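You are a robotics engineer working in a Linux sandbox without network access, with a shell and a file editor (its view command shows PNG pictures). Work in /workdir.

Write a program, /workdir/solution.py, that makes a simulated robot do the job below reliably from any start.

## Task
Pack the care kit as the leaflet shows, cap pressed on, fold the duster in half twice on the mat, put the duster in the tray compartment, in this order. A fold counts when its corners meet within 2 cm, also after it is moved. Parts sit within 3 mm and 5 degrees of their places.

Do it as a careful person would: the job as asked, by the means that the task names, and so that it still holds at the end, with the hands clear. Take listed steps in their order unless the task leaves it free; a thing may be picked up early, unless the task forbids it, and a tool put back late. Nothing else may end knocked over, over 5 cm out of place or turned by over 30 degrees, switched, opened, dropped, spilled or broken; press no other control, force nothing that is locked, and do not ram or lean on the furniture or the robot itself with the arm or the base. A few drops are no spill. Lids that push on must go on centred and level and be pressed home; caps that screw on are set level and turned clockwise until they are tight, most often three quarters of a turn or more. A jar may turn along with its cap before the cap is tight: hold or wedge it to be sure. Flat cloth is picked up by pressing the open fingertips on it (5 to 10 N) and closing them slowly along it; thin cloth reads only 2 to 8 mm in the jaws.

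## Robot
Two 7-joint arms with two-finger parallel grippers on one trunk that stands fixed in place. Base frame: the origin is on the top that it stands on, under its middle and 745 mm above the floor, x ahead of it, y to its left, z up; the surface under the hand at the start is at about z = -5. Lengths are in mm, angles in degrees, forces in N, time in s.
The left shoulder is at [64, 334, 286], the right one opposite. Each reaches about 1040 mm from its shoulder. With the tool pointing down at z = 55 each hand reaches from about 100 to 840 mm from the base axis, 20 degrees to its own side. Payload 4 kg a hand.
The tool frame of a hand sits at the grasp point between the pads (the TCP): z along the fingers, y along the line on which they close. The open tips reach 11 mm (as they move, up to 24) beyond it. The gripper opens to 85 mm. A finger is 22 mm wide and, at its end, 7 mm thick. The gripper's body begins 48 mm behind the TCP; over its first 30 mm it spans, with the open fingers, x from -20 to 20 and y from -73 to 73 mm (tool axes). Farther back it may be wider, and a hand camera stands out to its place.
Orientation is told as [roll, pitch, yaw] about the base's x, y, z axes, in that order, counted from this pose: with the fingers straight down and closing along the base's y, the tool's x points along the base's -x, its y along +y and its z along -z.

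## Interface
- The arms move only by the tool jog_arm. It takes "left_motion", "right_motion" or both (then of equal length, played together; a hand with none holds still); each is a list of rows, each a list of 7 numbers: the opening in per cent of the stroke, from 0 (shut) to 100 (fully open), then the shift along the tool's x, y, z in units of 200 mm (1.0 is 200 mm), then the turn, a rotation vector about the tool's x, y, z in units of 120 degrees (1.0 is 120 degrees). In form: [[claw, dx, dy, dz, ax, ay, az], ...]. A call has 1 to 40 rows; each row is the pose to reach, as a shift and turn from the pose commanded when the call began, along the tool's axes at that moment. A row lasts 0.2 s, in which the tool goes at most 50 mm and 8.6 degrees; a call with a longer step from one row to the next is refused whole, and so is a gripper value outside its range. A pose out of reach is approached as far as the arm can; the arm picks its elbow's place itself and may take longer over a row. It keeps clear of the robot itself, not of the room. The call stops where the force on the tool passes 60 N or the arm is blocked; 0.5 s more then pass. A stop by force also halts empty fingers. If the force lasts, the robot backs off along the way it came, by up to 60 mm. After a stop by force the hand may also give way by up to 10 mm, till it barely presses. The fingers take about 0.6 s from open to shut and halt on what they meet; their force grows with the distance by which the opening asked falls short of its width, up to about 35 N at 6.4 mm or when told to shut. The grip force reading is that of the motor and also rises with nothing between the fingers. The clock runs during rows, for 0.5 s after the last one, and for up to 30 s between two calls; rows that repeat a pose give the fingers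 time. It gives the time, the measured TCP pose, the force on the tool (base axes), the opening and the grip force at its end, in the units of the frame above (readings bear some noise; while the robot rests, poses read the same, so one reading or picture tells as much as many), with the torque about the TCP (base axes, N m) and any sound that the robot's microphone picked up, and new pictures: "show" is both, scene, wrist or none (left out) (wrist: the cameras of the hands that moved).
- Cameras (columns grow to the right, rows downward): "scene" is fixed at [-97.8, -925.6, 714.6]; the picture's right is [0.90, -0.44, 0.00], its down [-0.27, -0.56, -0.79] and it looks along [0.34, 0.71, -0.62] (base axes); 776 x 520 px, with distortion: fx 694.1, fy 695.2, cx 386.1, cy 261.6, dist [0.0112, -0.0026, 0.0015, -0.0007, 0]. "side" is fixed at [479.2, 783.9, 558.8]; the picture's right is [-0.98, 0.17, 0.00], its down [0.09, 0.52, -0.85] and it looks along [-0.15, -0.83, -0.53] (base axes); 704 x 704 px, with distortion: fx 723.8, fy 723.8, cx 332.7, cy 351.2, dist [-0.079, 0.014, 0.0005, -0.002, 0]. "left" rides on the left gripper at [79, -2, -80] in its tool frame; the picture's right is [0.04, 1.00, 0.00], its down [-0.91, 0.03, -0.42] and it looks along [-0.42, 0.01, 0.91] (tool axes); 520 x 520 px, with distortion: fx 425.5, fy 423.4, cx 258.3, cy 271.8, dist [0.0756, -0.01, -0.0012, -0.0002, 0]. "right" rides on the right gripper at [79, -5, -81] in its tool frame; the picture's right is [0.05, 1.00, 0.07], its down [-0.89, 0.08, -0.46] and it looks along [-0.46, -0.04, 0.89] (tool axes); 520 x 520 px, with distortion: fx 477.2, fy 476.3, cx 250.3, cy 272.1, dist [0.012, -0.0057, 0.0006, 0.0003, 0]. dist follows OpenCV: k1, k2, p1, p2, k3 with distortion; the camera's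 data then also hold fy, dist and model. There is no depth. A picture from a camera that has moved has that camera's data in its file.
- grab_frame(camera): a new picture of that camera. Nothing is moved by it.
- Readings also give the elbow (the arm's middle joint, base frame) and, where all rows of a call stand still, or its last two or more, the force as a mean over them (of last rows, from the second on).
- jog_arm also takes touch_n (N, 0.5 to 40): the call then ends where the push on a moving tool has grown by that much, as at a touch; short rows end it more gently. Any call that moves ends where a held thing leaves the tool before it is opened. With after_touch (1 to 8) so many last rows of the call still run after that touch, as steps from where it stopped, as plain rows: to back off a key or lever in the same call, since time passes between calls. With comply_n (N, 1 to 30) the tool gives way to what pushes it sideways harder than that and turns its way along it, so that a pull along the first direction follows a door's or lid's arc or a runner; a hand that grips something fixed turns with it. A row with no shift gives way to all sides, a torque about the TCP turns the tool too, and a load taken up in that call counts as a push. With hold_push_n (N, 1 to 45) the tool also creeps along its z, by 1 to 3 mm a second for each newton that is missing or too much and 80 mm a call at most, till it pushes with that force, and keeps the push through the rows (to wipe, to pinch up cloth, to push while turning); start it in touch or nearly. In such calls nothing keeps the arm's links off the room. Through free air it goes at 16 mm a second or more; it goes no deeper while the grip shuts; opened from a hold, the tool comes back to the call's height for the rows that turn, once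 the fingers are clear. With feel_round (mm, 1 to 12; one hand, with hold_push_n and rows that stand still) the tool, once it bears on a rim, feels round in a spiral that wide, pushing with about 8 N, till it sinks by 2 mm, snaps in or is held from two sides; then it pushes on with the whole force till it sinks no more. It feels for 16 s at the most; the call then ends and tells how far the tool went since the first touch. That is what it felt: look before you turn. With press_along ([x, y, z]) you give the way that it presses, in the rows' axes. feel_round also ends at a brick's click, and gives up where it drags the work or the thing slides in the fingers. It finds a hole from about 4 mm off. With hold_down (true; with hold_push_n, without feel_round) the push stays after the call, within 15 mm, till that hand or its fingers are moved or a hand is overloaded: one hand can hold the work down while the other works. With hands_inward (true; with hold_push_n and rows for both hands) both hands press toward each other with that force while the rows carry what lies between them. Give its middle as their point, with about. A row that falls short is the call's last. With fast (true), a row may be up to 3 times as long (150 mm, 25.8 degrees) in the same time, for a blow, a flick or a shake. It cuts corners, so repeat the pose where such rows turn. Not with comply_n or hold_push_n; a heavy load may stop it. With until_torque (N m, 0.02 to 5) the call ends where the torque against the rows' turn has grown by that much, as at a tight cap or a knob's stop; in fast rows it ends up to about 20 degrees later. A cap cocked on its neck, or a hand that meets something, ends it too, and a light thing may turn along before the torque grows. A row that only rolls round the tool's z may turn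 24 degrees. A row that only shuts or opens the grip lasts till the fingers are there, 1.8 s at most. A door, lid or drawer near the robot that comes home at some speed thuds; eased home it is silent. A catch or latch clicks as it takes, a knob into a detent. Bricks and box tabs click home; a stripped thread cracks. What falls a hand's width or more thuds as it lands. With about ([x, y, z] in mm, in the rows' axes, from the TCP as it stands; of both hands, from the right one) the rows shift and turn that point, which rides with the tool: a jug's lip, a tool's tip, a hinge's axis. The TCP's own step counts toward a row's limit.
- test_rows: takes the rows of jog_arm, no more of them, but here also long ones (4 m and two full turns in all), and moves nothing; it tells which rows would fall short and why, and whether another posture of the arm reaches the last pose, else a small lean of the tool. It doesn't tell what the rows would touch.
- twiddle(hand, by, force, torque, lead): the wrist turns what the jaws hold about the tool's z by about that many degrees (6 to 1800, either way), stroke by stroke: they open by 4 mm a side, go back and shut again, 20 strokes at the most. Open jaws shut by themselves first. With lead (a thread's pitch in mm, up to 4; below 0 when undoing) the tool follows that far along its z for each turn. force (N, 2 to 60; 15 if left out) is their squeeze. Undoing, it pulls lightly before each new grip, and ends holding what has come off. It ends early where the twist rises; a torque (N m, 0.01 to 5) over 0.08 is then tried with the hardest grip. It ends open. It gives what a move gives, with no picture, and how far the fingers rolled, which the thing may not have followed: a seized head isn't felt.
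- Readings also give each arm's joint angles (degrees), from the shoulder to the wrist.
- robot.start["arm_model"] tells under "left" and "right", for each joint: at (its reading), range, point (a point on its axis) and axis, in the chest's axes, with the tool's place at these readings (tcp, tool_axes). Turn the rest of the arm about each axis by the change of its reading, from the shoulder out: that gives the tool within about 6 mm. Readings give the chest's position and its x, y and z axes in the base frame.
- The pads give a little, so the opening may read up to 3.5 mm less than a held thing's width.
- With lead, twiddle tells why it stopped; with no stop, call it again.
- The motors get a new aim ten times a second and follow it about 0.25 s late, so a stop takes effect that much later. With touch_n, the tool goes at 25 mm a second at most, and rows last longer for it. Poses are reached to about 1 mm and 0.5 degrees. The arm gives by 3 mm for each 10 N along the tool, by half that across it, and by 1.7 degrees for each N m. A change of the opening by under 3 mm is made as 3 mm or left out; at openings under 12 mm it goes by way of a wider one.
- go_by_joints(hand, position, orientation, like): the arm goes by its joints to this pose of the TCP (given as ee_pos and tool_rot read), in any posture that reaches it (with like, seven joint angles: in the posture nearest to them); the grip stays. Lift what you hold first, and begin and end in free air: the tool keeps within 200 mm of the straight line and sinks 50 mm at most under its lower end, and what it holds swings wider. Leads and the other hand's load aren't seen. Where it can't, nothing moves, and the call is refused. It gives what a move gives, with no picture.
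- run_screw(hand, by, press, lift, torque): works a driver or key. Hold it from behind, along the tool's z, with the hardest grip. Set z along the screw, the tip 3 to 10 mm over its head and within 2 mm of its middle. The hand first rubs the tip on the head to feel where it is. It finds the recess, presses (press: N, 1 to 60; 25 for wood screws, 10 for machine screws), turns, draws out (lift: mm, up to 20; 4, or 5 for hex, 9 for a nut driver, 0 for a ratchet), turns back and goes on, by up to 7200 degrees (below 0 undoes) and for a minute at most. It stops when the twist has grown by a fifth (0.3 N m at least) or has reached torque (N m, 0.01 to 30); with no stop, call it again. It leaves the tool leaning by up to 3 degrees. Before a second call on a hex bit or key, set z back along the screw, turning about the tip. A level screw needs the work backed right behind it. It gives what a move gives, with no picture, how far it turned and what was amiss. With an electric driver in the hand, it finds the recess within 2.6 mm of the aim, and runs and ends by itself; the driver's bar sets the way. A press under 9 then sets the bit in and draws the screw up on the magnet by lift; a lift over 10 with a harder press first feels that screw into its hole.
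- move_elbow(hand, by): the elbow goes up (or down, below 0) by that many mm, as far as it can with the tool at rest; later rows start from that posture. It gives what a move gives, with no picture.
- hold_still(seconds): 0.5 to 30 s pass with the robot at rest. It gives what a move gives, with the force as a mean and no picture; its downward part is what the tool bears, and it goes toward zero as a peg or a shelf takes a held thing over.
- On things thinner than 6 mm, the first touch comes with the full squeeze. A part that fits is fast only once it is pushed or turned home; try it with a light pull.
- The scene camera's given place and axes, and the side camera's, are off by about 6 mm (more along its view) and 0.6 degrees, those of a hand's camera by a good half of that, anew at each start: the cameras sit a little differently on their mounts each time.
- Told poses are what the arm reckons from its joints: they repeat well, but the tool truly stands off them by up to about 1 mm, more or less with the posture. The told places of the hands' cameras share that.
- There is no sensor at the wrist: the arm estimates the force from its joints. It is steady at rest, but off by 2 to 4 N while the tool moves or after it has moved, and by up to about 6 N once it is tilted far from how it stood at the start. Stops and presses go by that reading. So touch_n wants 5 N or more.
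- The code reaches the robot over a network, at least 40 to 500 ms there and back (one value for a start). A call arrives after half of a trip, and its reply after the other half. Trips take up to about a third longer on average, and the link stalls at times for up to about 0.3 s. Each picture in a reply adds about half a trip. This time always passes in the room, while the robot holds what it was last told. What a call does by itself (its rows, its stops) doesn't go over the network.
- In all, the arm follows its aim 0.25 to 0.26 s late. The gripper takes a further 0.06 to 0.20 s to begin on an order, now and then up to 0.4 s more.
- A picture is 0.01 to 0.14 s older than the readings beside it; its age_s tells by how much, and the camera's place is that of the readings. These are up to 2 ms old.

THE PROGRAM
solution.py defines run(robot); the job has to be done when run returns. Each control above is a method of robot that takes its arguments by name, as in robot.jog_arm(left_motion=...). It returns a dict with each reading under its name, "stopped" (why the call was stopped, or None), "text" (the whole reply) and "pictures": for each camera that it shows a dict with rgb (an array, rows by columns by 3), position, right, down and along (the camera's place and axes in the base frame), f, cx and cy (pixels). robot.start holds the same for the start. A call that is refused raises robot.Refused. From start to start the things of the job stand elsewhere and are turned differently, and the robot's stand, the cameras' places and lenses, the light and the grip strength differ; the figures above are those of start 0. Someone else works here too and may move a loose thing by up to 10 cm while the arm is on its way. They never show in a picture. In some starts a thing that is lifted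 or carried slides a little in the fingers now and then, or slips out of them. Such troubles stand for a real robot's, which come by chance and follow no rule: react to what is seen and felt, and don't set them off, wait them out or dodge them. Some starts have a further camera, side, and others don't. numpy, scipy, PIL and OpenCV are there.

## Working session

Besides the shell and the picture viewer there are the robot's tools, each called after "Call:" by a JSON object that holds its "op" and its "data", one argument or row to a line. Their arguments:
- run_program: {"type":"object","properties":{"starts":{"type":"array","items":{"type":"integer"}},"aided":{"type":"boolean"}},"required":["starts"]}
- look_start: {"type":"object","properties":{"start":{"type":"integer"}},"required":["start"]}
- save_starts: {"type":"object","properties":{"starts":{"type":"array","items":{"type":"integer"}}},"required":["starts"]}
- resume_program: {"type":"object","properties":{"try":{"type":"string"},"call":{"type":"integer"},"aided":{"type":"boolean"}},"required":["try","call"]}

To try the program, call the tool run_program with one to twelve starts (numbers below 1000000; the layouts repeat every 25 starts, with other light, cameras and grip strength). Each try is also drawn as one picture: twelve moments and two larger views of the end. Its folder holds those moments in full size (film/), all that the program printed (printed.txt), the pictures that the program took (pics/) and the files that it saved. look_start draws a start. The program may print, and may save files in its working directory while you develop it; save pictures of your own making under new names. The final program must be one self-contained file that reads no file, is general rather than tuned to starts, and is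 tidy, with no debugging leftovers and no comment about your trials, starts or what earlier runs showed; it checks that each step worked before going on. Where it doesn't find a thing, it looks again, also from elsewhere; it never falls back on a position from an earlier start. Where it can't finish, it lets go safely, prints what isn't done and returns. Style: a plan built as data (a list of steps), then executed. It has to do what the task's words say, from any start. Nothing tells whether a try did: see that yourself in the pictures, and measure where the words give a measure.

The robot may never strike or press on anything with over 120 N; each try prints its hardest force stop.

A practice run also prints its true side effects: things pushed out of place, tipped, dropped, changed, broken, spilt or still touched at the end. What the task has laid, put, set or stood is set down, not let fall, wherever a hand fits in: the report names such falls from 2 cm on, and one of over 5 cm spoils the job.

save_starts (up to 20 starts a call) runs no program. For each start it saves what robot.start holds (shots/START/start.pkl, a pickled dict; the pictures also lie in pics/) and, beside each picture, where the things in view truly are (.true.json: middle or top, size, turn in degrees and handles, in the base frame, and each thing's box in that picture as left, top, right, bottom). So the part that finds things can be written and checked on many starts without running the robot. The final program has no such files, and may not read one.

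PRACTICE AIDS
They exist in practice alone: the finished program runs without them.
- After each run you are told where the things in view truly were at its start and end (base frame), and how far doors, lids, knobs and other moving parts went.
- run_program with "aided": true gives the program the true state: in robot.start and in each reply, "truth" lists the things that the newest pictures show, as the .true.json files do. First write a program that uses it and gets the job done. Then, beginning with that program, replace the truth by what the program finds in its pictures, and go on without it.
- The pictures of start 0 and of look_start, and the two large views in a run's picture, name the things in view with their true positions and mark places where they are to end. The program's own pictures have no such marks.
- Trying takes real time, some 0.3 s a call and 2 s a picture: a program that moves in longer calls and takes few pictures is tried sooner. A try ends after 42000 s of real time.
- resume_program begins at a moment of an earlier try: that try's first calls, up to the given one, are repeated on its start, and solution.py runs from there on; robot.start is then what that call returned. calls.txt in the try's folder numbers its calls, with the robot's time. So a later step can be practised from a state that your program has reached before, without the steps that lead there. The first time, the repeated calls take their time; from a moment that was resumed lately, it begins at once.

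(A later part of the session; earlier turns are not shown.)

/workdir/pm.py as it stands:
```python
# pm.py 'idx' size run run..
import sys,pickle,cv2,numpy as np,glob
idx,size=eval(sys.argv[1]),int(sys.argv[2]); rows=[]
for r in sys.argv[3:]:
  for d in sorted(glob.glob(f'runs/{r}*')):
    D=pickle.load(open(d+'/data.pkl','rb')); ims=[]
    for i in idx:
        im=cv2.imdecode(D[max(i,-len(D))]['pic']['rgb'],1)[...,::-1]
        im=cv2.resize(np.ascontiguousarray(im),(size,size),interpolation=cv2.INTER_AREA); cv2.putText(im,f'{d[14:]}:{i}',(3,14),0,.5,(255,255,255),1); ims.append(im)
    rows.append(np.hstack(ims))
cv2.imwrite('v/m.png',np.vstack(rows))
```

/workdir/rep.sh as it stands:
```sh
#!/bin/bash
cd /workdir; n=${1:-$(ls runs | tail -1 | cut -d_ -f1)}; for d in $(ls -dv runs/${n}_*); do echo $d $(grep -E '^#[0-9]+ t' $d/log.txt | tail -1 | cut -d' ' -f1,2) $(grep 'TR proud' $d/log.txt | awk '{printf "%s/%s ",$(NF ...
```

Call:
{"op": "resume_program", "data": {
  "try": "066_start12",
  "call": 76,
  "aided": true
}}

```text
start 12: the program ran to its end; ended at 243 s after 40 calls; force stops 0; side effects: none; picture: runs/097_start12/film.png
truly, at the start (base frame, mm): small wax tin middle [677.0, -493.0, 12.0], turned -166.0 degrees; cork block middle [428.0, -532.0, 15.0], turned -44.0 degrees; oil bottle middle [730.0, -245.0, 40.0], turned -137.0 degrees; wax brush middle [602.0, -433.0, 47.0], turned -43.0 degrees; beech wax stick middle [670.0, -360.0, 32.0], turned -43.0 degrees; walnut wax stick middle [636.0, -396.0, 32.0], turned -43.0 degrees; white wax stick middle [568.0, -470.0, 32.0], turned -43.0 degrees; bottle cap middle [778.0, -207.0, 7.0], turned -150.0 degrees; duster middle [266.0, -37.0, 2.0], its own corners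 [[75.0, -70.0, 2.0], [293.0, -229.0, 2.0], [458.0, -6.0, 2.0], [239.0, 155.0, 2.0]], 99% lying open; mat top [248.0, -6.0, 1.0], turned -43.0 degrees; tray compartment top [532.0, -177.0, 4.0], turned -41.0 degrees; leaflet middle [598.0, 72.0, 131.0], turned -43.0 degrees; wooden tray middle [485.0, -230.0, 13.0], turned -41.0 degrees
truly, at the end (base frame, mm): small wax tin middle [677.0, -493.0, 12.0], turned -166.0 degrees; cork block middle [428.0, -532.0, 15.0], turned -44.0 degrees; oil bottle middle [730.0, -245.0, 40.0], turned -137.0 degrees; wax brush middle [602.0, -433.0, 47.0], turned -43.0 degrees; beech wax stick middle [670.0, -360.0, 32.0], turned -43.0 degrees; walnut wax stick middle [636.0, -396.0, 32.0], turned -43.0 degrees; white wax stick middle [568.0, -470.0, 32.0], turned -43.0 degrees; bottle cap middle [778.0, -207.0, 7.0], turned -150.0 degrees; duster middle [528.0, -177.0, 7.0], its own corners [[434.0, -181.0, 5.0], [435.0, -178.0, 6.0], [436.0, -180.0, 7.0], [442.0, -189.0, 5.0]], 27% lying open; mat top [248.0, -6.0, 1.0], turned -43.0 degrees; tray compartment top [532.0, -177.0, 4.0], turned -41.0 degrees; wooden tray middle [485.0, -230.0, 13.0], turned -41.0 degrees; leaflet middle [598.0, 72.0, 131.0], turned -43.0 degrees
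```

```bash
cd /workdir; for r in 095 096 097; do ./rep.sh $r 150; done;  python3 pm.py '(-5,-4,-3,-1)' 280 095 096 097
```

```text
runs/095_start19 #39 t265.2
> twice 13 [[1,-2],[-1,1],[1,-5],[11,-3]] d [1,2] s0.72 y0.87/-0.42
> r5 -0.9 ov -0.9 z 3.2 mv -19.6 0[[-1,-10],[-14,-12],[-15,-9]] g 3.2 0[[-1,-10],[-13,-12],[-12,-9]]
> twice 12 [[8,-1],[4,1],[4,-1],[12,-7]] d [1,1] s0.62 y0.87/0.27
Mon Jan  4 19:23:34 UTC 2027
runs/096_start66 #39 t844.3
> twice 11 [[0,2],[1,2],[3,-4],[5,-8]] d [6,6] s0.61 y0.64/-0.26
> r5 2.0 ov 3.0 z 2.0 mv -15.7 2[[-16,-4],[-17,-4],[-18,0]] g 4.8 2[[-16,-4],[-17,-4],[-15,-1]]
> twice 11 [[-3,0],[-3,1],[-1,0],[1,-9]] d [6,2] s0.60 y0.64/0.22
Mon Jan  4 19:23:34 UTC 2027
runs/097_start12 #39 t242.5
> twice 7 [[-1,2],[4,-2],[3,-4],[-1,-2]] d [-1,0] s0.67 y1.08/-0.28
> r5 -2.3 ov -2.0 z 2.8 mv -20.1 1[[-16,2],[-19,5],[-18,4]] g 3.6 1[[-14,2],[-15,5],[-13,4]]
> twice 13 [[-1,0],[2,2],[1,0],[-1,-11]] d [3,2] s0.63 y1.09/0.22
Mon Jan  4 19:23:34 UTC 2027
```

View /workdir/v/m.png

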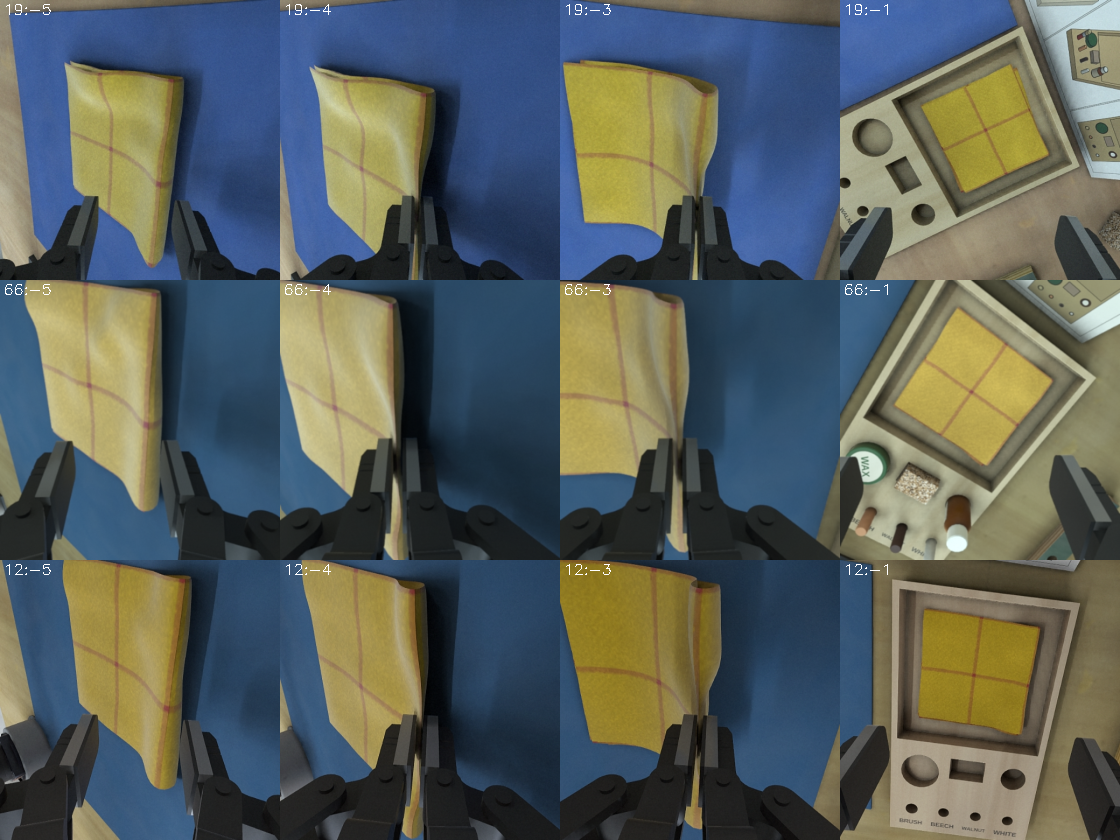

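```bash
cd /workdir; grep -n 'stopped\|stop' runs/095_start19/log.txt | cut -c1-330; grep -E '^#(1[2-9]|2[6-9]|3[0-3]) t' runs/095_start19/log.txt | cut -c1-125; cat src/c_see.py | sed -n '/^def edge/,/^def seek/p' | head -120
```

```text
27:#24 t236.2 jog r  [439.8, 102.7, 29.1] [-44.2, -0.1, -175.5] F [-0.1, 0.1, 2.5] gap 42.0 0.1 q [0, 65, -46, 104, -12, 7, -2] ['stops so far: 1, the hardest at 60 N', 'stopped in row 4 (right hand): the force on the tool passed its limit at 60 N (the readings are from after the stop); the commanded pose is now the measured one
28:#25 t237.4 jog r  [439.5, 106.9, 29.6] [-45.1, 0.2, -175.5] F [1.1, -0.6, 0.5] gap 32.0 0.1 q [0, 66, -47, 104, -12, 6, -2] ['stops so far: 1, the hardest at 60 N']
29:#26 t239.5 jog r  [440.9, 95.8, 20.1] [-45.6, -0.1, -175.7] F [0.1, 1.4, 4.2] gap 3.2 42.0 q [-2, 68, -48, 105, -11, 6, 0] ['stops so far: 1, the hardest at 60 N']
32:#28 t242.3 jog r  [437.3, 135.8, 88.4] [-0.4, 0.2, -175.8] F [1.7, -1.0, -0.7] gap 2.4 42.3 q [52, 50, 3, 69, -3, 60, -45] ['stops so far: 1, the hardest at 60 N']
34:#30 t249.2 jog r  [465.5, -168.3, 32.1] [-15.4, 0.5, -175.2] F [0.6, 1.3, 7.7] gap 3.6 41.8 q [1, 41, -14, 112, -14, 26, 5] ['stops so far: 1, the hardest at 60 N']
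35:#31 t250.5 jog r  [465.1, -174.9, 31.5] [-15.3, 0.0, -175.1] F [0.2, 1.1, -0.2] gap 23.6 0.0 q [0, 41, -14, 112, -13, 27, 6] ['stops so far: 1, the hardest at 60 N']
36:#32 t252.2 jog r  [466.1, -182.6, 73.6] [-15.2, 0.0, -175.1] F [2.9, -0.1, 0.2] gap 24.0 0.1 q [-1, 36, -14, 110, -13, 34, 5] ['stops so far: 1, the hardest at 60 N']
37:#33 t253.0 go_ l  [111.6, 471.6, 450.7] [-0.2, -0.1, -110.0] F [-1.3, 0.7, -1.2] gap 45.6 0.1 q [-66, -21, 2, 96, 1, 105, -2] ['stops so far: 1, the hardest at 60 N']
38:#34 t254.9 jog r  [465.8, -182.4, 73.2] [-15.2, 0.0, -175.1] F [2.9, -0.2, 0.2] gap 84.8 0.0 q [-1, 36, -14, 110, -13, 34, 5] ['stops so far: 1, the hardest at 60 N']
39:#35 t258.3 go_ r  [435.7, -90.7, 232.1] [-0.1, 10.0, 174.5] F [1.2, 0.0, -0.6] gap 84.8 0.0 q [37, 18, 0, 101, 8, 54, -47] ['stops so far: 1, the hardest at 60 N']
40:#36 t259.1 jog r  [434.7, -90.4, 232.0] [-0.1, 9.9, 174.5] F [1.3, 0.2, -0.5] gap 84.8 0.1 q [37, 18, 0, 101, 8, 54, -47] ['stops so far: 1, the hardest at 60 N']
42:#38 t264.5 go_ r  [436.8, -120.5, 232.4] [0.1, 10.1, -115.4] F [0.7, 0.4, 0.3] gap 84.8 0.0 q [22, 16, -3, 104, -7, 53, 44] ['stops so far: 1, the hardest at 60 N']
43:#39 t265.2 jog r  [437.0, -120.7, 232.2] [0.0, 10.1, -115.5] F [0.6, 0.3, 0.2] gap 84.8 0.1 q [22, 16, -3, 104, -7, 53, 44] ['stops so far: 1, the hardest at 60 N']
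#12 t220.9 go_ r  [432.9, 183.3, 99.2] [0.0, 0.1, -175.6] F [2.1, 0.7, 0.2] gap 42.0 0.0 q [54, 55, 0, 58, 0, 68, -50] 
#13 t221.9 jog r  [432.4, 183.2, 74.3] [0.0, 0.1, -175.6] F [-0.2, 0.7, -0.3] gap 42.0 0.0 q [54, 56, 0, 59, 0, 64, -50] 
#15 t223.1 jog r  [432.5, 183.4, 29.5] [0.0, 0.1, -175.6] F [2.1, -1.5, -0.5] gap 42.0 0.1 q [54, 60, 0, 61, 0, 59, -50] 
#16 t224.5 jog r  [432.9, 183.5, 20.3] [-0.1, 0.1, -175.6] F [1.3, -0.9, 1.1] gap 42.0 0.3 q [54, 60, 0, 61, 0, 58, -50] 
#17 t225.8 jog r {'hold_push_n': 7} [432.9, 184.3, 19.5] [-0.3, 0.2, -175.6] F [0.7, -2.3, 7.0] gap 42.4 1.4 q [54, 60, 0, 61
#18 t227.8 jog r {'hold_push_n': 7} [433.0, 203.0, 19.3] [0.1, 0.3, -175.7] F [1.1, -3.3, 7.5] gap 42.8 1.7 q [55, 63, 0, 56,
#19 t229.9 jog r  [431.2, 204.3, 65.0] [0.0, 0.1, -175.6] F [1.8, -1.1, -0.5] gap 42.0 0.0 q [55, 59, 0, 54, 0, 66, -51] 
#26 t239.5 jog r  [440.9, 95.8, 20.1] [-45.6, -0.1, -175.7] F [0.1, 1.4, 4.2] gap 3.2 42.0 q [-2, 68, -48, 105, -11, 6, 0] ['
#28 t242.3 jog r  [437.3, 135.8, 88.4] [-0.4, 0.2, -175.8] F [1.7, -1.0, -0.7] gap 2.4 42.3 q [52, 50, 3, 69, -3, 60, -45] ['
#30 t249.2 jog r  [465.5, -168.3, 32.1] [-15.4, 0.5, -175.2] F [0.6, 1.3, 7.7] gap 3.6 41.8 q [1, 41, -14, 112, -14, 26, 5] [
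#31 t250.5 jog r  [465.1, -174.9, 31.5] [-15.3, 0.0, -175.1] F [0.2, 1.1, -0.2] gap 23.6 0.0 q [0, 41, -14, 112, -13, 27, 6] 
#32 t252.2 jog r  [466.1, -182.6, 73.6] [-15.2, 0.0, -175.1] F [2.9, -0.1, 0.2] gap 24.0 0.1 q [-1, 36, -14, 110, -13, 34, 5]
#33 t253.0 go_ l  [111.6, 471.6, 450.7] [-0.2, -0.1, -110.0] F [-1.3, 0.7, -1.2] gap 45.6 0.1 q [-66, -21, 2, 96, 1, 105, -2]
def edge_map(views, grid, rough):
    """The edges that the views show on a level grid: sureness and twice their direction, as complex numbers."""
    total, count = 0, 0.3
    for view in views:
        pixels = view.project(grid)
        seen = cv2.erode(sample(view.free, pixels), np.ones((3, 3)))
        image = sample(view.grain if rough else view.soft, pixels)
        slopes = cv2.Sobel(image, -1, 0, 1, scale=0.125) - 1j * cv2.Sobel(image, -1, 1, 0, scale=0.125)
        edges = (slopes ** 2).sum(-1) + 1e-6
        total = total + seen * edges / abs(edges) * sharpness(abs(edges) ** 0.5 / 2, image[..., :3].mean(-1))
        count = count + seen
    return total / count


def seek(shape, rests, views, middle, span, pixel=1.5):
```

```bash
cd /workdir; sed -n '22,28p' runs/095_start19/log.txt | cut -c1-150;  sed -n '27p' runs/095_start19/log.txt | cut -c300-; sed -n '22,28p' runs/096_start66/log.txt | cut -c1-150;  sed -n '22,28p' runs/097_start12/log.txt | cut -c1-150; grep -n -- '-4[45]\.[0-9], ' runs/090_start19/log.txt | cut -c1-130; cat dry.py | head -50; grep -n 'def ground' -A12 src/e_bench.py
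```

```text
#19 t229.9 jog r  [431.2, 204.3, 65.0] [0.0, 0.1, -175.6] F [1.8, -1.1, -0.5] gap 42.0 0.0 q [55, 59, 0, 54, 0, 66, -51] 
#20 t232.5 jog r  [439.3, 87.9, 55.5] [-45.2, -0.5, -175.1] F [2.2, -0.4, 0.9] gap 42.0 0.1 q [-4, 62, -48, 106, -13, 10, -2] 
#21 PIC right exp/st/corners
#22 t233.3 jog r  [439.2, 88.0, 55.4] [-45.2, -0.5, -175.1] F [2.2, -0.4, 0.9] gap 42.0 0.1 q [-4, 62, -48, 106, -13, 10, -2] 
#23 t235.1 jog r  [439.4, 93.4, 28.0] [-44.8, -0.3, -175.2] F [0.2, -4.4, 8.8] gap 42.4 0.5 q [-2, 66, -47, 105, -12, 7, -1] 
#24 t236.2 jog r  [439.8, 102.7, 29.1] [-44.2, -0.1, -175.5] F [-0.1, 0.1, 2.5] gap 42.0 0.1 q [0, 65, -46, 104, -12, 7, -2] ['stops so far: 1, the ha
#25 t237.4 jog r  [439.5, 106.9, 29.6] [-45.1, 0.2, -175.5] F [1.1, -0.6, 0.5] gap 32.0 0.1 q [0, 66, -47, 104, -12, 6, -2] ['stops so far: 1, the har
pose is now the measured one']
#19 t807.5 jog r  [435.6, -34.8, 70.0] [0.0, 0.0, 176.8] F [0.6, 1.6, -1.5] gap 42.2 0.0 q [38, 39, 0, 98, 0, 42, -41] 
#20 t809.4 jog r  [428.2, -146.9, 61.2] [-45.2, 0.1, 176.8] F [0.2, 0.9, -2.3] gap 42.2 0.0 q [-40, 59, -51, 123, -13, 14, 16] 
#21 PIC right exp/st/corners
#22 t810.3 jog r  [428.1, -146.9, 60.9] [-45.2, -0.1, 176.8] F [0.3, 0.9, -2.3] gap 42.2 0.1 q [-40, 59, -51, 123, -13, 14, 16] 
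#23 t812.1 jog r  [428.6, -142.3, 32.8] [-44.8, 0.0, 176.8] F [-1.3, -5.5, 6.7] gap 42.5 0.6 q [-38, 63, -49, 122, -12, 11, 17] 
#24 t813.5 jog r  [430.4, -125.8, 33.8] [-44.5, -0.1, 176.5] F [-2.5, -8.2, 9.2] gap 42.5 1.6 q [-36, 63, -49, 123, -13, 8, 16] 
#25 t814.6 jog r  [429.1, -126.1, 31.6] [-45.3, -0.1, 176.7] F [-1.1, 1.1, -0.2] gap 32.0 0.0 q [-36, 64, -50, 122, -12, 9, 16] 
#19 t207.6 jog r  [297.5, 22.6, 72.5] [-0.1, 0.1, -134.4] F [0.1, 0.5, -0.8] gap 41.6 0.0 q [56, 34, 0, 109, 0, 37, -10] 
#20 t209.4 jog r  [381.3, -59.3, 63.5] [-45.1, -0.2, -134.2] F [-0.4, 1.3, 0.6] gap 41.6 0.0 q [-3, 55, -27, 96, -20, 57, 42] 
#21 PIC right exp/st/corners
#22 t210.2 jog r  [381.2, -59.3, 63.0] [-45.1, -0.2, -134.2] F [-0.4, 1.1, 0.7] gap 41.6 0.1 q [-3, 55, -27, 96, -20, 57, 42] 
#23 t212.0 jog r  [376.8, -55.1, 34.9] [-44.9, -0.1, -134.2] F [-0.1, -0.5, 4.2] gap 41.6 0.1 q [-2, 58, -27, 97, -20, 53, 44] 
#24 t213.4 jog r  [366.1, -43.9, 35.2] [-44.4, 0.0, -134.4] F [4.6, -3.7, 7.4] gap 42.0 0.8 q [-1, 58, -28, 99, -20, 50, 43] 
#25 t214.5 jog r  [366.3, -44.7, 33.5] [-45.2, -0.1, -134.2] F [0.1, 0.4, -0.2] gap 32.0 0.1 q [-2, 59, -28, 98, -20, 51, 44] 
16:#12 t219.9 go_ r  [440.5, 85.0, 139.9] [-45.2, 0.1, -175.5] F [1.6, 0.0, 0.3] gap 42.0 0.0 q [25, 39, -2, 106, -73, 42, 39] 
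17:#13 t220.9 jog r  [440.1, 84.7, 114.6] [-45.2, 0.1, -175.4] F [1.4, 0.9, -0.7] gap 42.0 0.0 q [24, 42, -3, 107, -76, 41, 44] 
25:#21 t237.4 jog r  [441.1, 84.8, 59.1] [-45.3, 0.1, -175.4] F [0.9, -2.1, 0.0] gap 42.0 0.1 q [22, 49, -6, 107, -84, 38, 55] 
26:#22 t239.1 jog r  [440.0, 92.2, 29.6] [-45.2, 0.1, -175.5] F [0.3, 0.0, 1.1] gap 42.0 0.0 q [22, 53, -7, 106, -88, 36, 60] 
29:#24 t240.0 jog r  [440.0, 91.9, 29.7] [-45.2, 0.2, -175.5] F [0.3, 0.0, 1.1] gap 42.0 0.0 q [22, 53, -7, 106, -88, 36, 60] 
30:#25 t241.3 jog r  [438.1, 109.6, 29.5] [-45.2, 0.1, -175.5] F [0.6, -0.6, -0.2] gap 42.0 0.1 q [24, 53, -7, 105, -89, 35, 59] 
31:#26 t242.5 jog r  [439.0, 105.0, 30.0] [-44.9, 0.0, -175.5] F [0.9, 0.0, -0.1] gap 32.0 0.0 q [24, 53, -7, 105, -88, 35, 58] 
34:#28 t243.3 jog r  [439.0, 105.0, 29.8] [-44.9, 0.0, -175.5] F [0.9, 0.0, 0.0] gap 32.0 0.0 q [24, 53, -7, 105, -88, 35, 58] 
35:#29 t244.7 jog r  [439.4, 97.9, 24.0] [-44.9, 0.0, -175.5] F [0.9, 0.0, 1.1] gap 12.8 0.1 q [23, 54, -7, 106, -88, 35, 60] 
39:#32 t247.0 jog r  [439.5, 98.1, 24.2] [-44.9, 0.0, -175.5] F [0.8, -0.1, 1.0] gap 12.8 0.0 q [23, 54, -7, 106, -88, 35, 60] 
40:#33 t248.6 jog r  [440.5, 93.4, 19.9] [-45.1, 0.0, -175.4] F [1.6, 1.0, 2.6] gap 2.8 41.4 q [22, 54, -7, 106, -89, 36, 61] 
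# dry run of solution.py with a fake robot (no physics, start pictures only)
import sys,os,traceback; sys.path.insert(0,'/workdir'); os.makedirs('/tmp/dry',exist_ok=True); os.chdir('/tmp/dry')
import tu
for n in eval(sys.argv[1]):
    G={'DRY':1}; exec(compile(open('/workdir/solution.py').read(),'solution.py','exec'),G); np=G['np']; Rotation=G['Rotation']; arms={}
    oi=G['Arm'].__init__
    def ni(s,body,name): arms[name]=s; oi(s,body,name)
    G['Arm'].__init__=ni
    class FR:
        class Refused(Exception): pass
        def __init__(s): s.start=tu.start(n); s.start['truth']=list(tu.truth(n).values()); s.r={k:v for k,v in s.start.items() if k!='pictures'}; s.r.update(stopped=None,text=''); s.worst=99
        def grab_frame(s,camera): return s.start
        def setp(s,h,p):
            s.r[h+'_ee_pos']=p.at; s.r[h+'_tool_rot']=Rotation.from_matrix(p.axes@G['FINGERS_DOWN']).as_euler('xyz',degrees=True); s.r[h+'_joint angles']=arms[h].joints_for(p); s.worst=min(s.worst,arms[h].slack(p)); arms[h].slack(p)<0 and print(h,p.at.round(),arms[h].joints_for(p).round(),[f.name for f in traceback.extract_stack()][-7:-3])
        def go_by_joints(s,hand,position,orientation,like): s.setp(hand,G['Pose'](np.array(position),Rotation.from_euler('xyz',orientation,degrees=True).as_matrix()@G['FINGERS_DOWN'])); return s.r
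        def jog_arm(s,**k):
            for h in arms:
                if h+'_motion' in k: s.setp(h,arms[h].aim); s.r[h+'_finger_gap']=max(3,arms[h].aim_gap)
            return s.r
    r=FR(); G['run'](r); L=open('log.txt').read()
    print(n,'slack %.1f'%r.worst,[l[:150] for l in L.split('\n') if '!!' in l],L[L.index('CRASH'):][-500:] if 'CRASH' in L else '')
27:    def ground(self):
28-        """The table and the low things on which a part can rest."""
29-        blocks = [Block(upright(self.table * Z), (-2e3, -2e3, -500), (2e3, 2e3, 0))]
30-        for pose, (x, y) in ((self.mat, MAT_HALF), (self.rack, RACK_HALF)):
31-            blocks += [] if pose is None else [Block(pose, (-x, -y, -40), (x, y, 0))]
32-        if self.tray is not None:
33-            (x, y), (length, width) = TRAY_HALF, COMPARTMENT_HALF
34-            near, far = COMPARTMENT_MIDDLE[0] - length, COMPARTMENT_MIDDLE[0] + length
35-            blocks += [Block(self.tray, (x0, y0, -40), (x1, y1, top)) for x0, y0, x1, y1, top in (
36-                (-x, -y, near, y, 0), (far, -y, x, y, 0), (-x, -y, x, -width, 0), (-x, width, x, y, 0),
37-                (-x, -y, x, y, -COMPARTMENT_DEPTH))]
38-        return blocks
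39-
```

```bash
cd /workdir && wc -l src/*.py && cat src/g_cloth.py src/h_fold.py
```

```text
  142 src/a_base.py
  252 src/b_arm.py
  308 src/c_see.py
  135 src/d_things.py
  269 src/e_bench.py
  351 src/f_pack.py
  128 src/g_cloth.py
  154 src/h_fold.py
   63 src/z_plan.py
 1802 total
# ---------------------------------------------------------------------------------------------
# The duster: holding it
# ---------------------------------------------------------------------------------------------
# The hands hold the cloth along a line. The frame of such a line has its origin at the
# fingertips, y along the line and x along the way in which the fingers close.

PINCH_GAP, PLEAT_GAPS = 55, (28, 22, 14)
FLAP = 23    # how much of the cloth stands between the pads


def leaning(frame, x, z, lean=0.0):
    """A line at this place in a frame, with the hands leaning toward its x."""
    return frame @ Pose(x * X + z * Z, spin(lean * Y))


@dataclass(frozen=True)
class Hold:
    """Where along a line a hand holds it, and how the hand is turned."""
    arm: Arm
    place: float
    yaw: float

    def tool(self, line, gap=0.0):
        return line @ Pose(self.place * Y + tip_reach(gap) * Z, hand_axes(self.yaw))

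    def ease(self, lines, blocks):
        """The degrees left to the joints' limits along these lines; not above zero if they can't be followed."""
        tools = [self.tool(line) for line in lines]
        turns = [self.arm.joints_for(tool)[4::2].sum() for tool in tools]
        if abs(np.diff(turns)).max() > 150 or self.arm.clearance(tools, blocks, PLEAT_GAPS[0]) < 3:
            return 0
        return min(map(self.arm.slack, tools))


@dataclass(frozen=True)
class Scoop:
    """A way to take an edge by its faces: the hand's lean, and the lower fingertip's x and z with the opening."""
    lean: float
    stops: tuple

    def line(self, frame, x, z, gap):
        return leaning(frame, x, z, self.lean) @ upright(-gap / 2 * X)

    def lines(self, frame):
        return [self.line(frame, *stop) for stop in self.stops]

    def take(self, hold, frame):
        lead([hold], self.lines(frame)[:1], self.stops[0][2], step=20)
        for before, after in zip(self.stops, self.stops[1:]):
            rows = np.linspace(before, after, int(norm(np.subtract(after, before)) / 7.5) + 2)[1:]
            lead([hold], [self.line(frame, *row) for row in rows], rows[:, 2], dwell=1 if after[2] else 3)


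RIM_SCOOP = Scoop(50, ((62, 20, 50), (62, -16, 50), (21, -16, 50), (21, -16, 27.5), (3, 5, 0)))
MAT_SCOOP = Scoop(30, ((38, 10, 70), (36, 3.8, 70), (6, 3.8, 70), (6, 7.8, 0)))
LOW_SCOOP = Scoop(18, ((38, 9, 70), (36, 2.3, 70), (12, 2.3, 70), (12, 3.3, 0)))    # for a crease that lies flat


def plan_holds(bench, options):
    """The first holds that can follow their lines, and those lines. An option gives each arm's place, and lines."""
    blocks = bench.parts() + bench.room()
    for places, lines in options:
        teams = [[Hold(arm, place, yaw) for arm, place in places.items()] for yaw in (90, -90)]
        eases = [min(hold.ease(lines, blocks) for hold in holds) for holds in teams]
        if max(eases) > 0:
            return teams[np.argmax(eases)], lines
    raise Trouble("the duster is out of reach")


def lead(holds, lines, gaps=0.0, **options):
    """Move the hands with their line through these poses and openings."""
    stops = list(zip(lines, np.broadcast_to(gaps, len(lines))))
    holds[0].arm.body.move({hold.arm: [(hold.tool(line, gap), gap) for line, gap in stops] for hold in holds}, **options)


def reach(bench, holds, line, gap):
    """Bring the open hands above a line."""
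    for hold in holds:
        hold.arm.set_gap(gap)
        hold.arm.travel(hold.tool(line + 80 * Z, gap), bench.blocks(hold.arm))
    lead(holds, [line + 55 * Z], gap, step=30, dwell=1)


def press_on(holds, line):
    """Press the open fingertips on the cloth; once more, if a finger folds in under the push."""
    for _ in range(4):
        lead(holds, [line + 20 * Z], PINCH_GAP, rows=3)
        lead(holds, [line + 4 * Z], PINCH_GAP, step=8, dwell=1)
        holds[0].arm.body.move({hold.arm: [hold.arm.aim] for hold in holds}, dwell=7, hold_push_n=8)
        if all(hold.arm.gap > PINCH_GAP - 2 for hold in holds):
            return
    raise Trouble("the fingertips do not stand square on the duster")


def pinch(holds, line):
    """Close the fingertips slowly along the cloth, which draws up a pleat.

    They shut on the pleat just above the mat. A hand that gets nothing presses again, and for longer.
    """
    body = holds[0].arm.body
    for gap in PLEAT_GAPS:
        press_on(holds, line)
        for rows in (round((PINCH_GAP - gap) / 4), 2, 2):
            if body.move({hold.arm: [(hold.arm.aim, gap)] for hold in holds}, rows=rows, dwell=1, hold_push_n=8):
                break
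        lead(holds, [line + 5 * Z], gap, rows=3, dwell=1)
        lead(holds, [line + 3 * Z], rows=7, dwell=2)
        holds = [hold for hold in holds if not hold.arm.holds_something]
        if not holds:
            return
    raise Trouble("the fingers did not pick up the duster")


def carry(holds, lines, step=12, dwell=0):
    """Lead the held cloth through these lines."""
    if not all(hold.arm.holds_something for hold in holds):
        raise Trouble("the fingers do not hold the duster")
    lead(holds, lines, step=step, dwell=dwell)
    holds[0].arm.check()


def lay_off(holds, line, gap, aside, rise):
    """Open the hands while they give way toward the flap between the pads, and take them up."""
    way = unit(level(line.axes[:, 0]))
    lead(holds, [line + aside * way + rise * Z], gap, rows=4)
    lead(holds, [line + 2 * aside * way + 45 * Z], gap, step=10)


# ---------------------------------------------------------------------------------------------
# The duster: folding and stowing
# ---------------------------------------------------------------------------------------------
# Lifted by a pleat along its middle, the duster hangs folded once and is laid down so. Its end is
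# then rested on the tray's rim, where a finger gets under both layers, and turned over to the other
# end. The paths give x and z of the held line, counted from where the corners come to lie.

DOWN_TO_MAT = ((-56, 172), (-46, 154), (-22, 128), (12, 105))
DOWN_TO_RIM = ((-90, 173), (-82, 168))
FIRST_LAY = ((57, 75), (88, 44), (106, 22), (117, 12))
RIM_Y, RIM_HOLD_Y = 96, 83
TURN_OVER = ((0.06, 58), (0.25, 92), (0.5, 103), (0.75, 75), (0.9, 40), (1, 12))
LAST_LAY = ((-71, 90), (49, 85), (91, 50), (109, 22), (119, 10))
OVERLAP = 7    # the grip on the second crease draws the upper half back by about this much
PINCH_PLACES, PLEAT_STRETCH = (113, 89, 66), 3


def find_cloth(bench, face, distance):
    """Look from two sides for the cloth's upper face, round where it should be. Gives the views."""
    park(bench, bench.left)
    bench.right.set_gap(STROKE)
    for farther in (0, 170):
        middle = bench.cloth.out(face.spots.mean(0))
        views = [view for turn in (-35, 35) for view in bench.look_at(bench.right, middle, distance + farther, turn, 10)]
        rests = [upright(bench.cloth.at[2] * Z, bench.cloth.yaw + turn) for turn in range(-40, 41, 2)]
        guesses = [bench.cloth] + seek(face, rests, views, middle, 350, 2)[:12] if views else []
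        guesses = [guess for guess in guesses
                   if norm(guess.at - bench.cloth.at) < 160 and cover(guess.out(face.spots), views, bench.cloth_tone) > 0.65]
        scored = best_fit(face, guesses[:6], views, (8, 8, 0, 0, 0, 4), reaches=(4, 3, 3))
        if scored and scored[0][1] > 0.3:
            bench.cloth = max(scored, key=lambda each: each[1] + cover(each[0].out(face.spots), views)
                              - cover(each[0].out(face.fringe), views, bench.cloth_tone or np.inf))[0]
            return views
    raise Trouble(f"the {face.name} was not found")


def check_fold(bench, _attempt, face):
    """Find the folded duster, and see that no layer of it sticks out. Gives the views."""
    views = find_cloth(bench, face, 330)
    if cover(bench.cloth.out(face.fringe), views, bench.cloth_tone) > 0.15:
        raise Trouble("the corners of the duster do not meet")
    return views


def check_unmoved(bench, face):
    """See from near by that the cloth still lies where it was found."""
    views = [bench.right.look()]
    pose = fit(face, bench.cloth, views, (3, 3, 2, 0, 0, 1), reaches=(8, 5, 3), pivot=bench.cloth.into(bench.right.pose.at))
    if support(face, pose, views) < 0.1:
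        raise Trouble("the duster has been moved")


def on_mat(bench, x, y, yaw=0.0):
    """A frame on the mat, given in that of the cloth."""
    return upright(level(bench.cloth.out([x, y, 0])) + bench.mat.at[2] * Z, bench.cloth.yaw + yaw)


def first_lay(hem, descent, rise):
    """The lines that lay the doubled cloth down with its hem trailing, and with its right end raised so high."""
    return [leaning(hem, x, z) for x, z in descent] + [
        leaning(hem @ Pose(share * rise / 2 * Z, spin(-share * rise / 4 * X)), x, z, 10 * share)
        for (x, z), share in zip(FIRST_LAY, (0.4, 0.7, 0.9, 1))]


def hem_by_rim(bench):
    """The middle of the doubled cloth's hem when it lies on the mat, with its end on the compartment's rim."""
    hem = bench.tray @ upright([COMPARTMENT_MIDDLE[0] - FOLDED / 2, RIM_HOLD_Y + PINCH_PLACES[0] + PLEAT_STRETCH,
                                MAT_HEIGHT - TRAY_HEIGHT])
    beyond_mat = bench.mat.into(hem.out([FOLDED + 8, DUSTER_HALF, 0]))[0] - MAT_HALF[0]
    return hem @ upright(-np.clip(beyond_mat, 0, 18) * X)


def fold_first(bench, _attempt):
    """Fold the duster in half on the mat, and leave its right end on the rim of the compartment."""
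    bench.cloth = bench.mat + Z
    views = find_cloth(bench, DUSTER, 470)
    bench.cloth_tone = np.median(yellowness(bench.cloth.out(DUSTER.spots), views))
    middle = on_mat(bench, 0, 0)
    flat = first_lay(bench.mat @ upright(-30 * Y), DOWN_TO_MAT, 0)
    propped = first_lay(hem_by_rim(bench), DOWN_TO_RIM, TRAY_HEIGHT - MAT_HEIGHT)
    way = [middle, middle + DOWN_TO_MAT[0][1] * Z, *flat, *propped]
    holds, _ = plan_holds(bench, [({bench.right: -PINCH_PLACES[0], bench.left: place}, way) for place in PINCH_PLACES])
    reach(bench, holds, middle, PINCH_GAP)
    check_unmoved(bench, DUSTER)
    pinch(holds, middle)
    holds = [replace(hold, place=hold.place + np.copysign(PLEAT_STRETCH, hold.place)) for hold in holds]
    for lift, lay in ((way[1:2], flat), ([flat[3] + 15 * Z, flat[2] + 45 * Z], propped)):
        carry(holds, lift)
        carry(holds, lay[:1], step=25, dwell=3)
        carry(holds, lay[1:], dwell=5)
    lay_off(holds, propped[-1], 45, 3, 10)
    lead(holds, [propped[-1] + 110 * Z], 45, step=25)
    bench.cloth = hem_by_rim(bench) @ upright([-3, DUSTER_HALF, 2])


def turn_over(end, rim, lean):
    """The lines that take the cloth's end from the rim over to its other end, and away from there."""
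    span = end.into(rim.at)[0]
    arc = [leaning(end, span + (FLAP - span) * share, z, RIM_SCOOP.lean + (lean - RIM_SCOOP.lean) * min(1, 1.25 * share))
           for share, z in TURN_OVER]
    return RIM_SCOOP.lines(rim)[:1] + arc + [leaning(end, FLAP - 22, 12, lean), leaning(end, FLAP - 30, 60, lean)]


def overlap_seen(bench):
    """How far the held upper half lies beyond the lower half, told by the line across it."""
    guesses = [bench.cloth @ upright([FOLDED / 2, y - 70, 3]) for y in range(-21, 16, 3)]
    pose, share = best_fit(CROSS_LINE, guesses, [bench.right.look()], (0, 3, 0, 0, 0, 3))[0]
    return bench.cloth.into(pose.at)[1] + 70 if share > 0.3 else -3


def fold_second(bench, attempt):
    """Take the end that rests on the rim and lay it on the other end."""
    if attempt:
        find_cloth(bench, STRIP, 330)
    end = on_mat(bench, FOLDED / 2 - 3, -3, -90)
    rim = bench.tray @ upright([bench.tray.into(end.out([240, 2, 0]))[0], RIM_Y, 0], -90)
    (hold,), lines = plan_holds(bench, [({bench.right: 0}, turn_over(end, rim, lean)) for lean in range(-25, 20, 5)])
    reach(bench, [hold], lines[0], RIM_SCOOP.stops[0][2])
    check_unmoved(bench, STRIP)
    RIM_SCOOP.take(hold, rim)
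    carry([hold], lines[1:-3])
    carry([hold], lines[-3:-2], step=8, dwell=1)
    last = lines[-3] + (OVERLAP - overlap_seen(bench)) * bench.cloth.axes[:, 1]
    carry([hold], [last], step=4, dwell=1)
    lay_off([hold], last, 13, -8, 3)
    bench.cloth = bench.cloth + 3 * Z


def stow(bench, attempt):
    """Take the folded duster by its second crease and draw it over the rim into the compartment."""
    if attempt:
        find_cloth(bench, SQUARE, 330)
    scoop = MAT_SCOOP if attempt < 2 else LOW_SCOOP
    crease = on_mat(bench, FOLDED / 2, FLAP - DUSTER_HALF, -90)
    end = bench.tray @ upright([COMPARTMENT_MIDDLE[0], FOLDED / 2, -COMPARTMENT_DEPTH], -90)
    way = [leaning(crease, -20, 70)] + [leaning(end, x, z, max(0, x / 8)) for x, z in LAST_LAY]
    (hold,), lines = plan_holds(bench, [({bench.right: 0}, scoop.lines(crease) + way)])
    reach(bench, [hold], lines[0], scoop.stops[0][2])
    check_unmoved(bench, SQUARE)
    scoop.take(hold, crease)
    carry([hold], way)
    lay_off([hold], way[-1], 24, (24 - hold.arm.gap) / 3, 3)
    bench.cloth = end @ upright([0, -FOLDED / 2, 5], 90)


def check_stowed(bench, attempt):
    """See that the duster lies within the compartment and is still folded."""
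    views = check_fold(bench, attempt, SQUARE)
    rim = bench.tray.out(rectangle_outline(*COMPARTMENT_MIDDLE, *np.add(COMPARTMENT_HALF, 5), 8)[0])
    aside = bench.tray.into(bench.cloth.out(SQUARE.spots.mean(0)))[:2] - COMPARTMENT_MIDDLE
    if abs(aside).max() > FOLDED / 4 or cover(rim, views, bench.cloth_tone) > 0.04:
        raise Trouble("the duster is not within the compartment")
```

```bash
cd /workdir && cat dev/r9.py ex9.sh mf.sh mx.sh rs2.sh rep.sh; cat src/z_plan.py
```

```text
def st(b,crease):
    C=corners(b); D=crease.into(C)[:,:2]; return '%d%s'%(D[3,0]+112.5,I_((D[:3]-D[3])))
def exp(bench,a):
    bench.cloth = hem_by_rim(bench) @ upright([-3, DUSTER_HALF, 5])
    v=find_cloth(bench,SQUARE,330); bench.cloth_tone=np.median(yellowness(bench.cloth.out(SQUARE.spots), v))
    crease = on_mat(bench, FOLDED / 2, FLAP - DUSTER_HALF, -90)
    c=crease.into(np.array(TRUTH['duster']['own_corners']))[:,0]; r5=(3*c[3]+c[0])/4+112.5; ov=r5-112.5-(3*c[2]+c[1])/4
    crease=crease@upright(r5*X)
    end = bench.tray @ upright([COMPARTMENT_MIDDLE[0], FOLDED / 2, -COMPARTMENT_DEPTH], -90)
    way = [leaning(crease, -20, 70,L0)] + [leaning(end, x+6, z, max(L0, x / 8)) for x, z in LAY]
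    zt=7*sin(LEAN)+.3
    S=Scoop(LEAN,((XT+25,35,G),(XT+18,zt,G),(XT,zt,G),(XT,ZT,G-10),(XT,ZT,0)))
    pl=leaning(crease,PINX,3)
    (hold,), lines = plan_holds(bench, [({bench.right: 0}, S.lines(crease)+way+[pl])])
    reach(bench,[hold],pl,G0); check_unmoved(bench,SQUARE)
    lead([hold],[pl+10*Z],G0,step=15); lead([hold],[pl],G0,step=4,dwell=1); arm=hold.arm
    arm.move(arm.aim,dwell=3,hold_push_n=7); z=crease.into(arm.pose.at)[2]-tip_reach(G0)
    arm.move(arm.aim+(ov-D)*crease.axes[:,0],step=4,dwell=1,hold_push_n=7); mv=crease.into(arm.pose.at)[0]-PINX
    arm.move(arm.aim+15*Z,arm.aim+50*Z,rows=2)
    lead([hold],lines[:1],G,step=20); s1=st(bench,crease)
    _take(S,hold,crease); s2=st(bench,crease); g=arm.gap
    log('REP > r5',r5,'ov',ov,'z',z,'mv',mv,s1,'g',g,s2)
    carry([hold], way[:1]); arm.look()
    carry([hold], way[1:])
    lay_off([hold], way[-1], 24, (24 - hold.arm.gap) / 3, 3)
    bench.cloth = end @ upright([0, -FOLDED / 2, 5], 90); find_cloth(bench,SQUARE,330)
PLAN=[Step('exp',exp,(),1)]
PINX=-66; G0=42; D=20; XT=5; ZT=8; LEAN=45; G=42; LAY=LAST_LAY; L0=0
#!/bin/bash
cd /workdir; (cat dev/r9.py; echo "$1") > /tmp/r.py; ./rs2.sh '066_start12 066_start6 066_start5 070_start19 070_start0 078_start53 078_start54 078_start66 078_start58' 'put the duster in the compartment' /tmp/r.py | tr '\n' ' '
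#!/bin/bash
cd /workdir; ./mk.sh src/[a-z]_*.py dev/hooks.py dev/hooks2.py dev/cx.py dev/y.py
#!/bin/bash
cd /workdir; ./mk.sh src/[a-z]_*.py dev/hooks.py dev/hooks2.py dev/tb.py dev/ids.py dev/cx.py dev/x.py
#!/bin/bash
# rs2.sh 'try try ..' step file : resume build for several tries
cd /workdir; ./mk.sh src/[a-z]_*.py dev/hooks.py dev/hooks2.py dev/cx.py dev/y.py $3
python3 - <<F
import pickle
L=[]
for t in '$1'.split():
    S=pickle.load(open('runs/%s/states.pkl'%t,'rb')); L.append(S['$2']); print(t,L[-1]['n'])
open('solution.py','a').write("ST=pickle.loads(bytes.fromhex(%r))\nPLAN=[Step('load',lambda b,a:load_state(b,min(ST,key=lambda s:norm(s['tcp']-b.right.pose.at))))]+PLAN\n"%pickle.dumps(L).hex())
F
#!/bin/bash
cd /workdir; n=${1:-$(ls runs | tail -1 | cut -d_ -f1)}; for d in $(ls -dv runs/${n}_*); do echo $d $(grep -E '^#[0-9]+ t' $d/log.txt | tail -1 | cut -d' ' -f1,2) $(grep 'TR proud' $d/log.txt | awk '{printf "%s/%s ",$(NF-2),$(NF-1)}'); grep -E 'REP (!!|CRASH|>)|Error' $d/log.txt | cut -c5-${2:-170}; grep -E '^  File' $d/log.txt | tail -2; done; date
# ---------------------------------------------------------------------------------------------
# The plan
# ---------------------------------------------------------------------------------------------

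@dataclass(frozen=True)
class Step:
    """A step of the job. Its action checks its own outcome and raises Trouble if that is not right."""
    name: str
    action: object
    arguments: tuple = ()
    attempts: int = 3


def let_go(bench):
    """Set down whatever the hands still hold, and take them up from the work."""
    arms = bench.left, bench.right
    laden = [arm for arm in arms if arm.holds_something]
    if laden:
        bench.body.move({arm: [Pose(level(arm.aim.at) + (bench.floor_at(arm.aim.at) + 35) * Z, arm.aim.axes)]
                         for arm in laden}, step=5, touch_n=7)
    for arm in laden:
        arm.load = np.empty((0, 3))
        arm.set_gap(arm.gap + 12, 3)
    bench.body.move({arm: [arm.raised(arm.aim, bench.table + 140, 0, False)] for arm in arms}, step=15)


def stand_clear(bench, _attempt):
    for arm in (bench.left, bench.right):
        park(bench, arm)


PLAN = [
    Step("find the tray, the mat and the leaflet", find_furniture),
    Step("find the parts of the kit", find_parts),
    *(Step(f"pack the {part.name}", pack, (part,), 6) for part in LOOSE + RACKED),
    Step("fold the duster in half", fold_first),
    Step("check the first fold", check_fold, (STRIP,), 2),
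    Step("fold the duster in half again", fold_second),
    Step("check the second fold", check_fold, (SQUARE,), 2),
    Step("put the duster in the compartment", stow, (), 4),
    Step("check the duster in the compartment", check_stowed, (), 2),
    Step("take the hands clear", stand_clear),
]


def carry_out(bench, step):
    for attempt in range(step.attempts):
        try:
            step.action(bench, attempt, *step.arguments)
            return True
        except Trouble as trouble:
            print(f"{step.name}: {trouble}")
            with suppress(Trouble):
                let_go(bench)
    return False


def run(robot):
    bench = Bench(robot)
    for index, step in enumerate(PLAN):
        if not carry_out(bench, step):
            print("Not done:", "; ".join(step.name for step in PLAN[index:]))
            return
```

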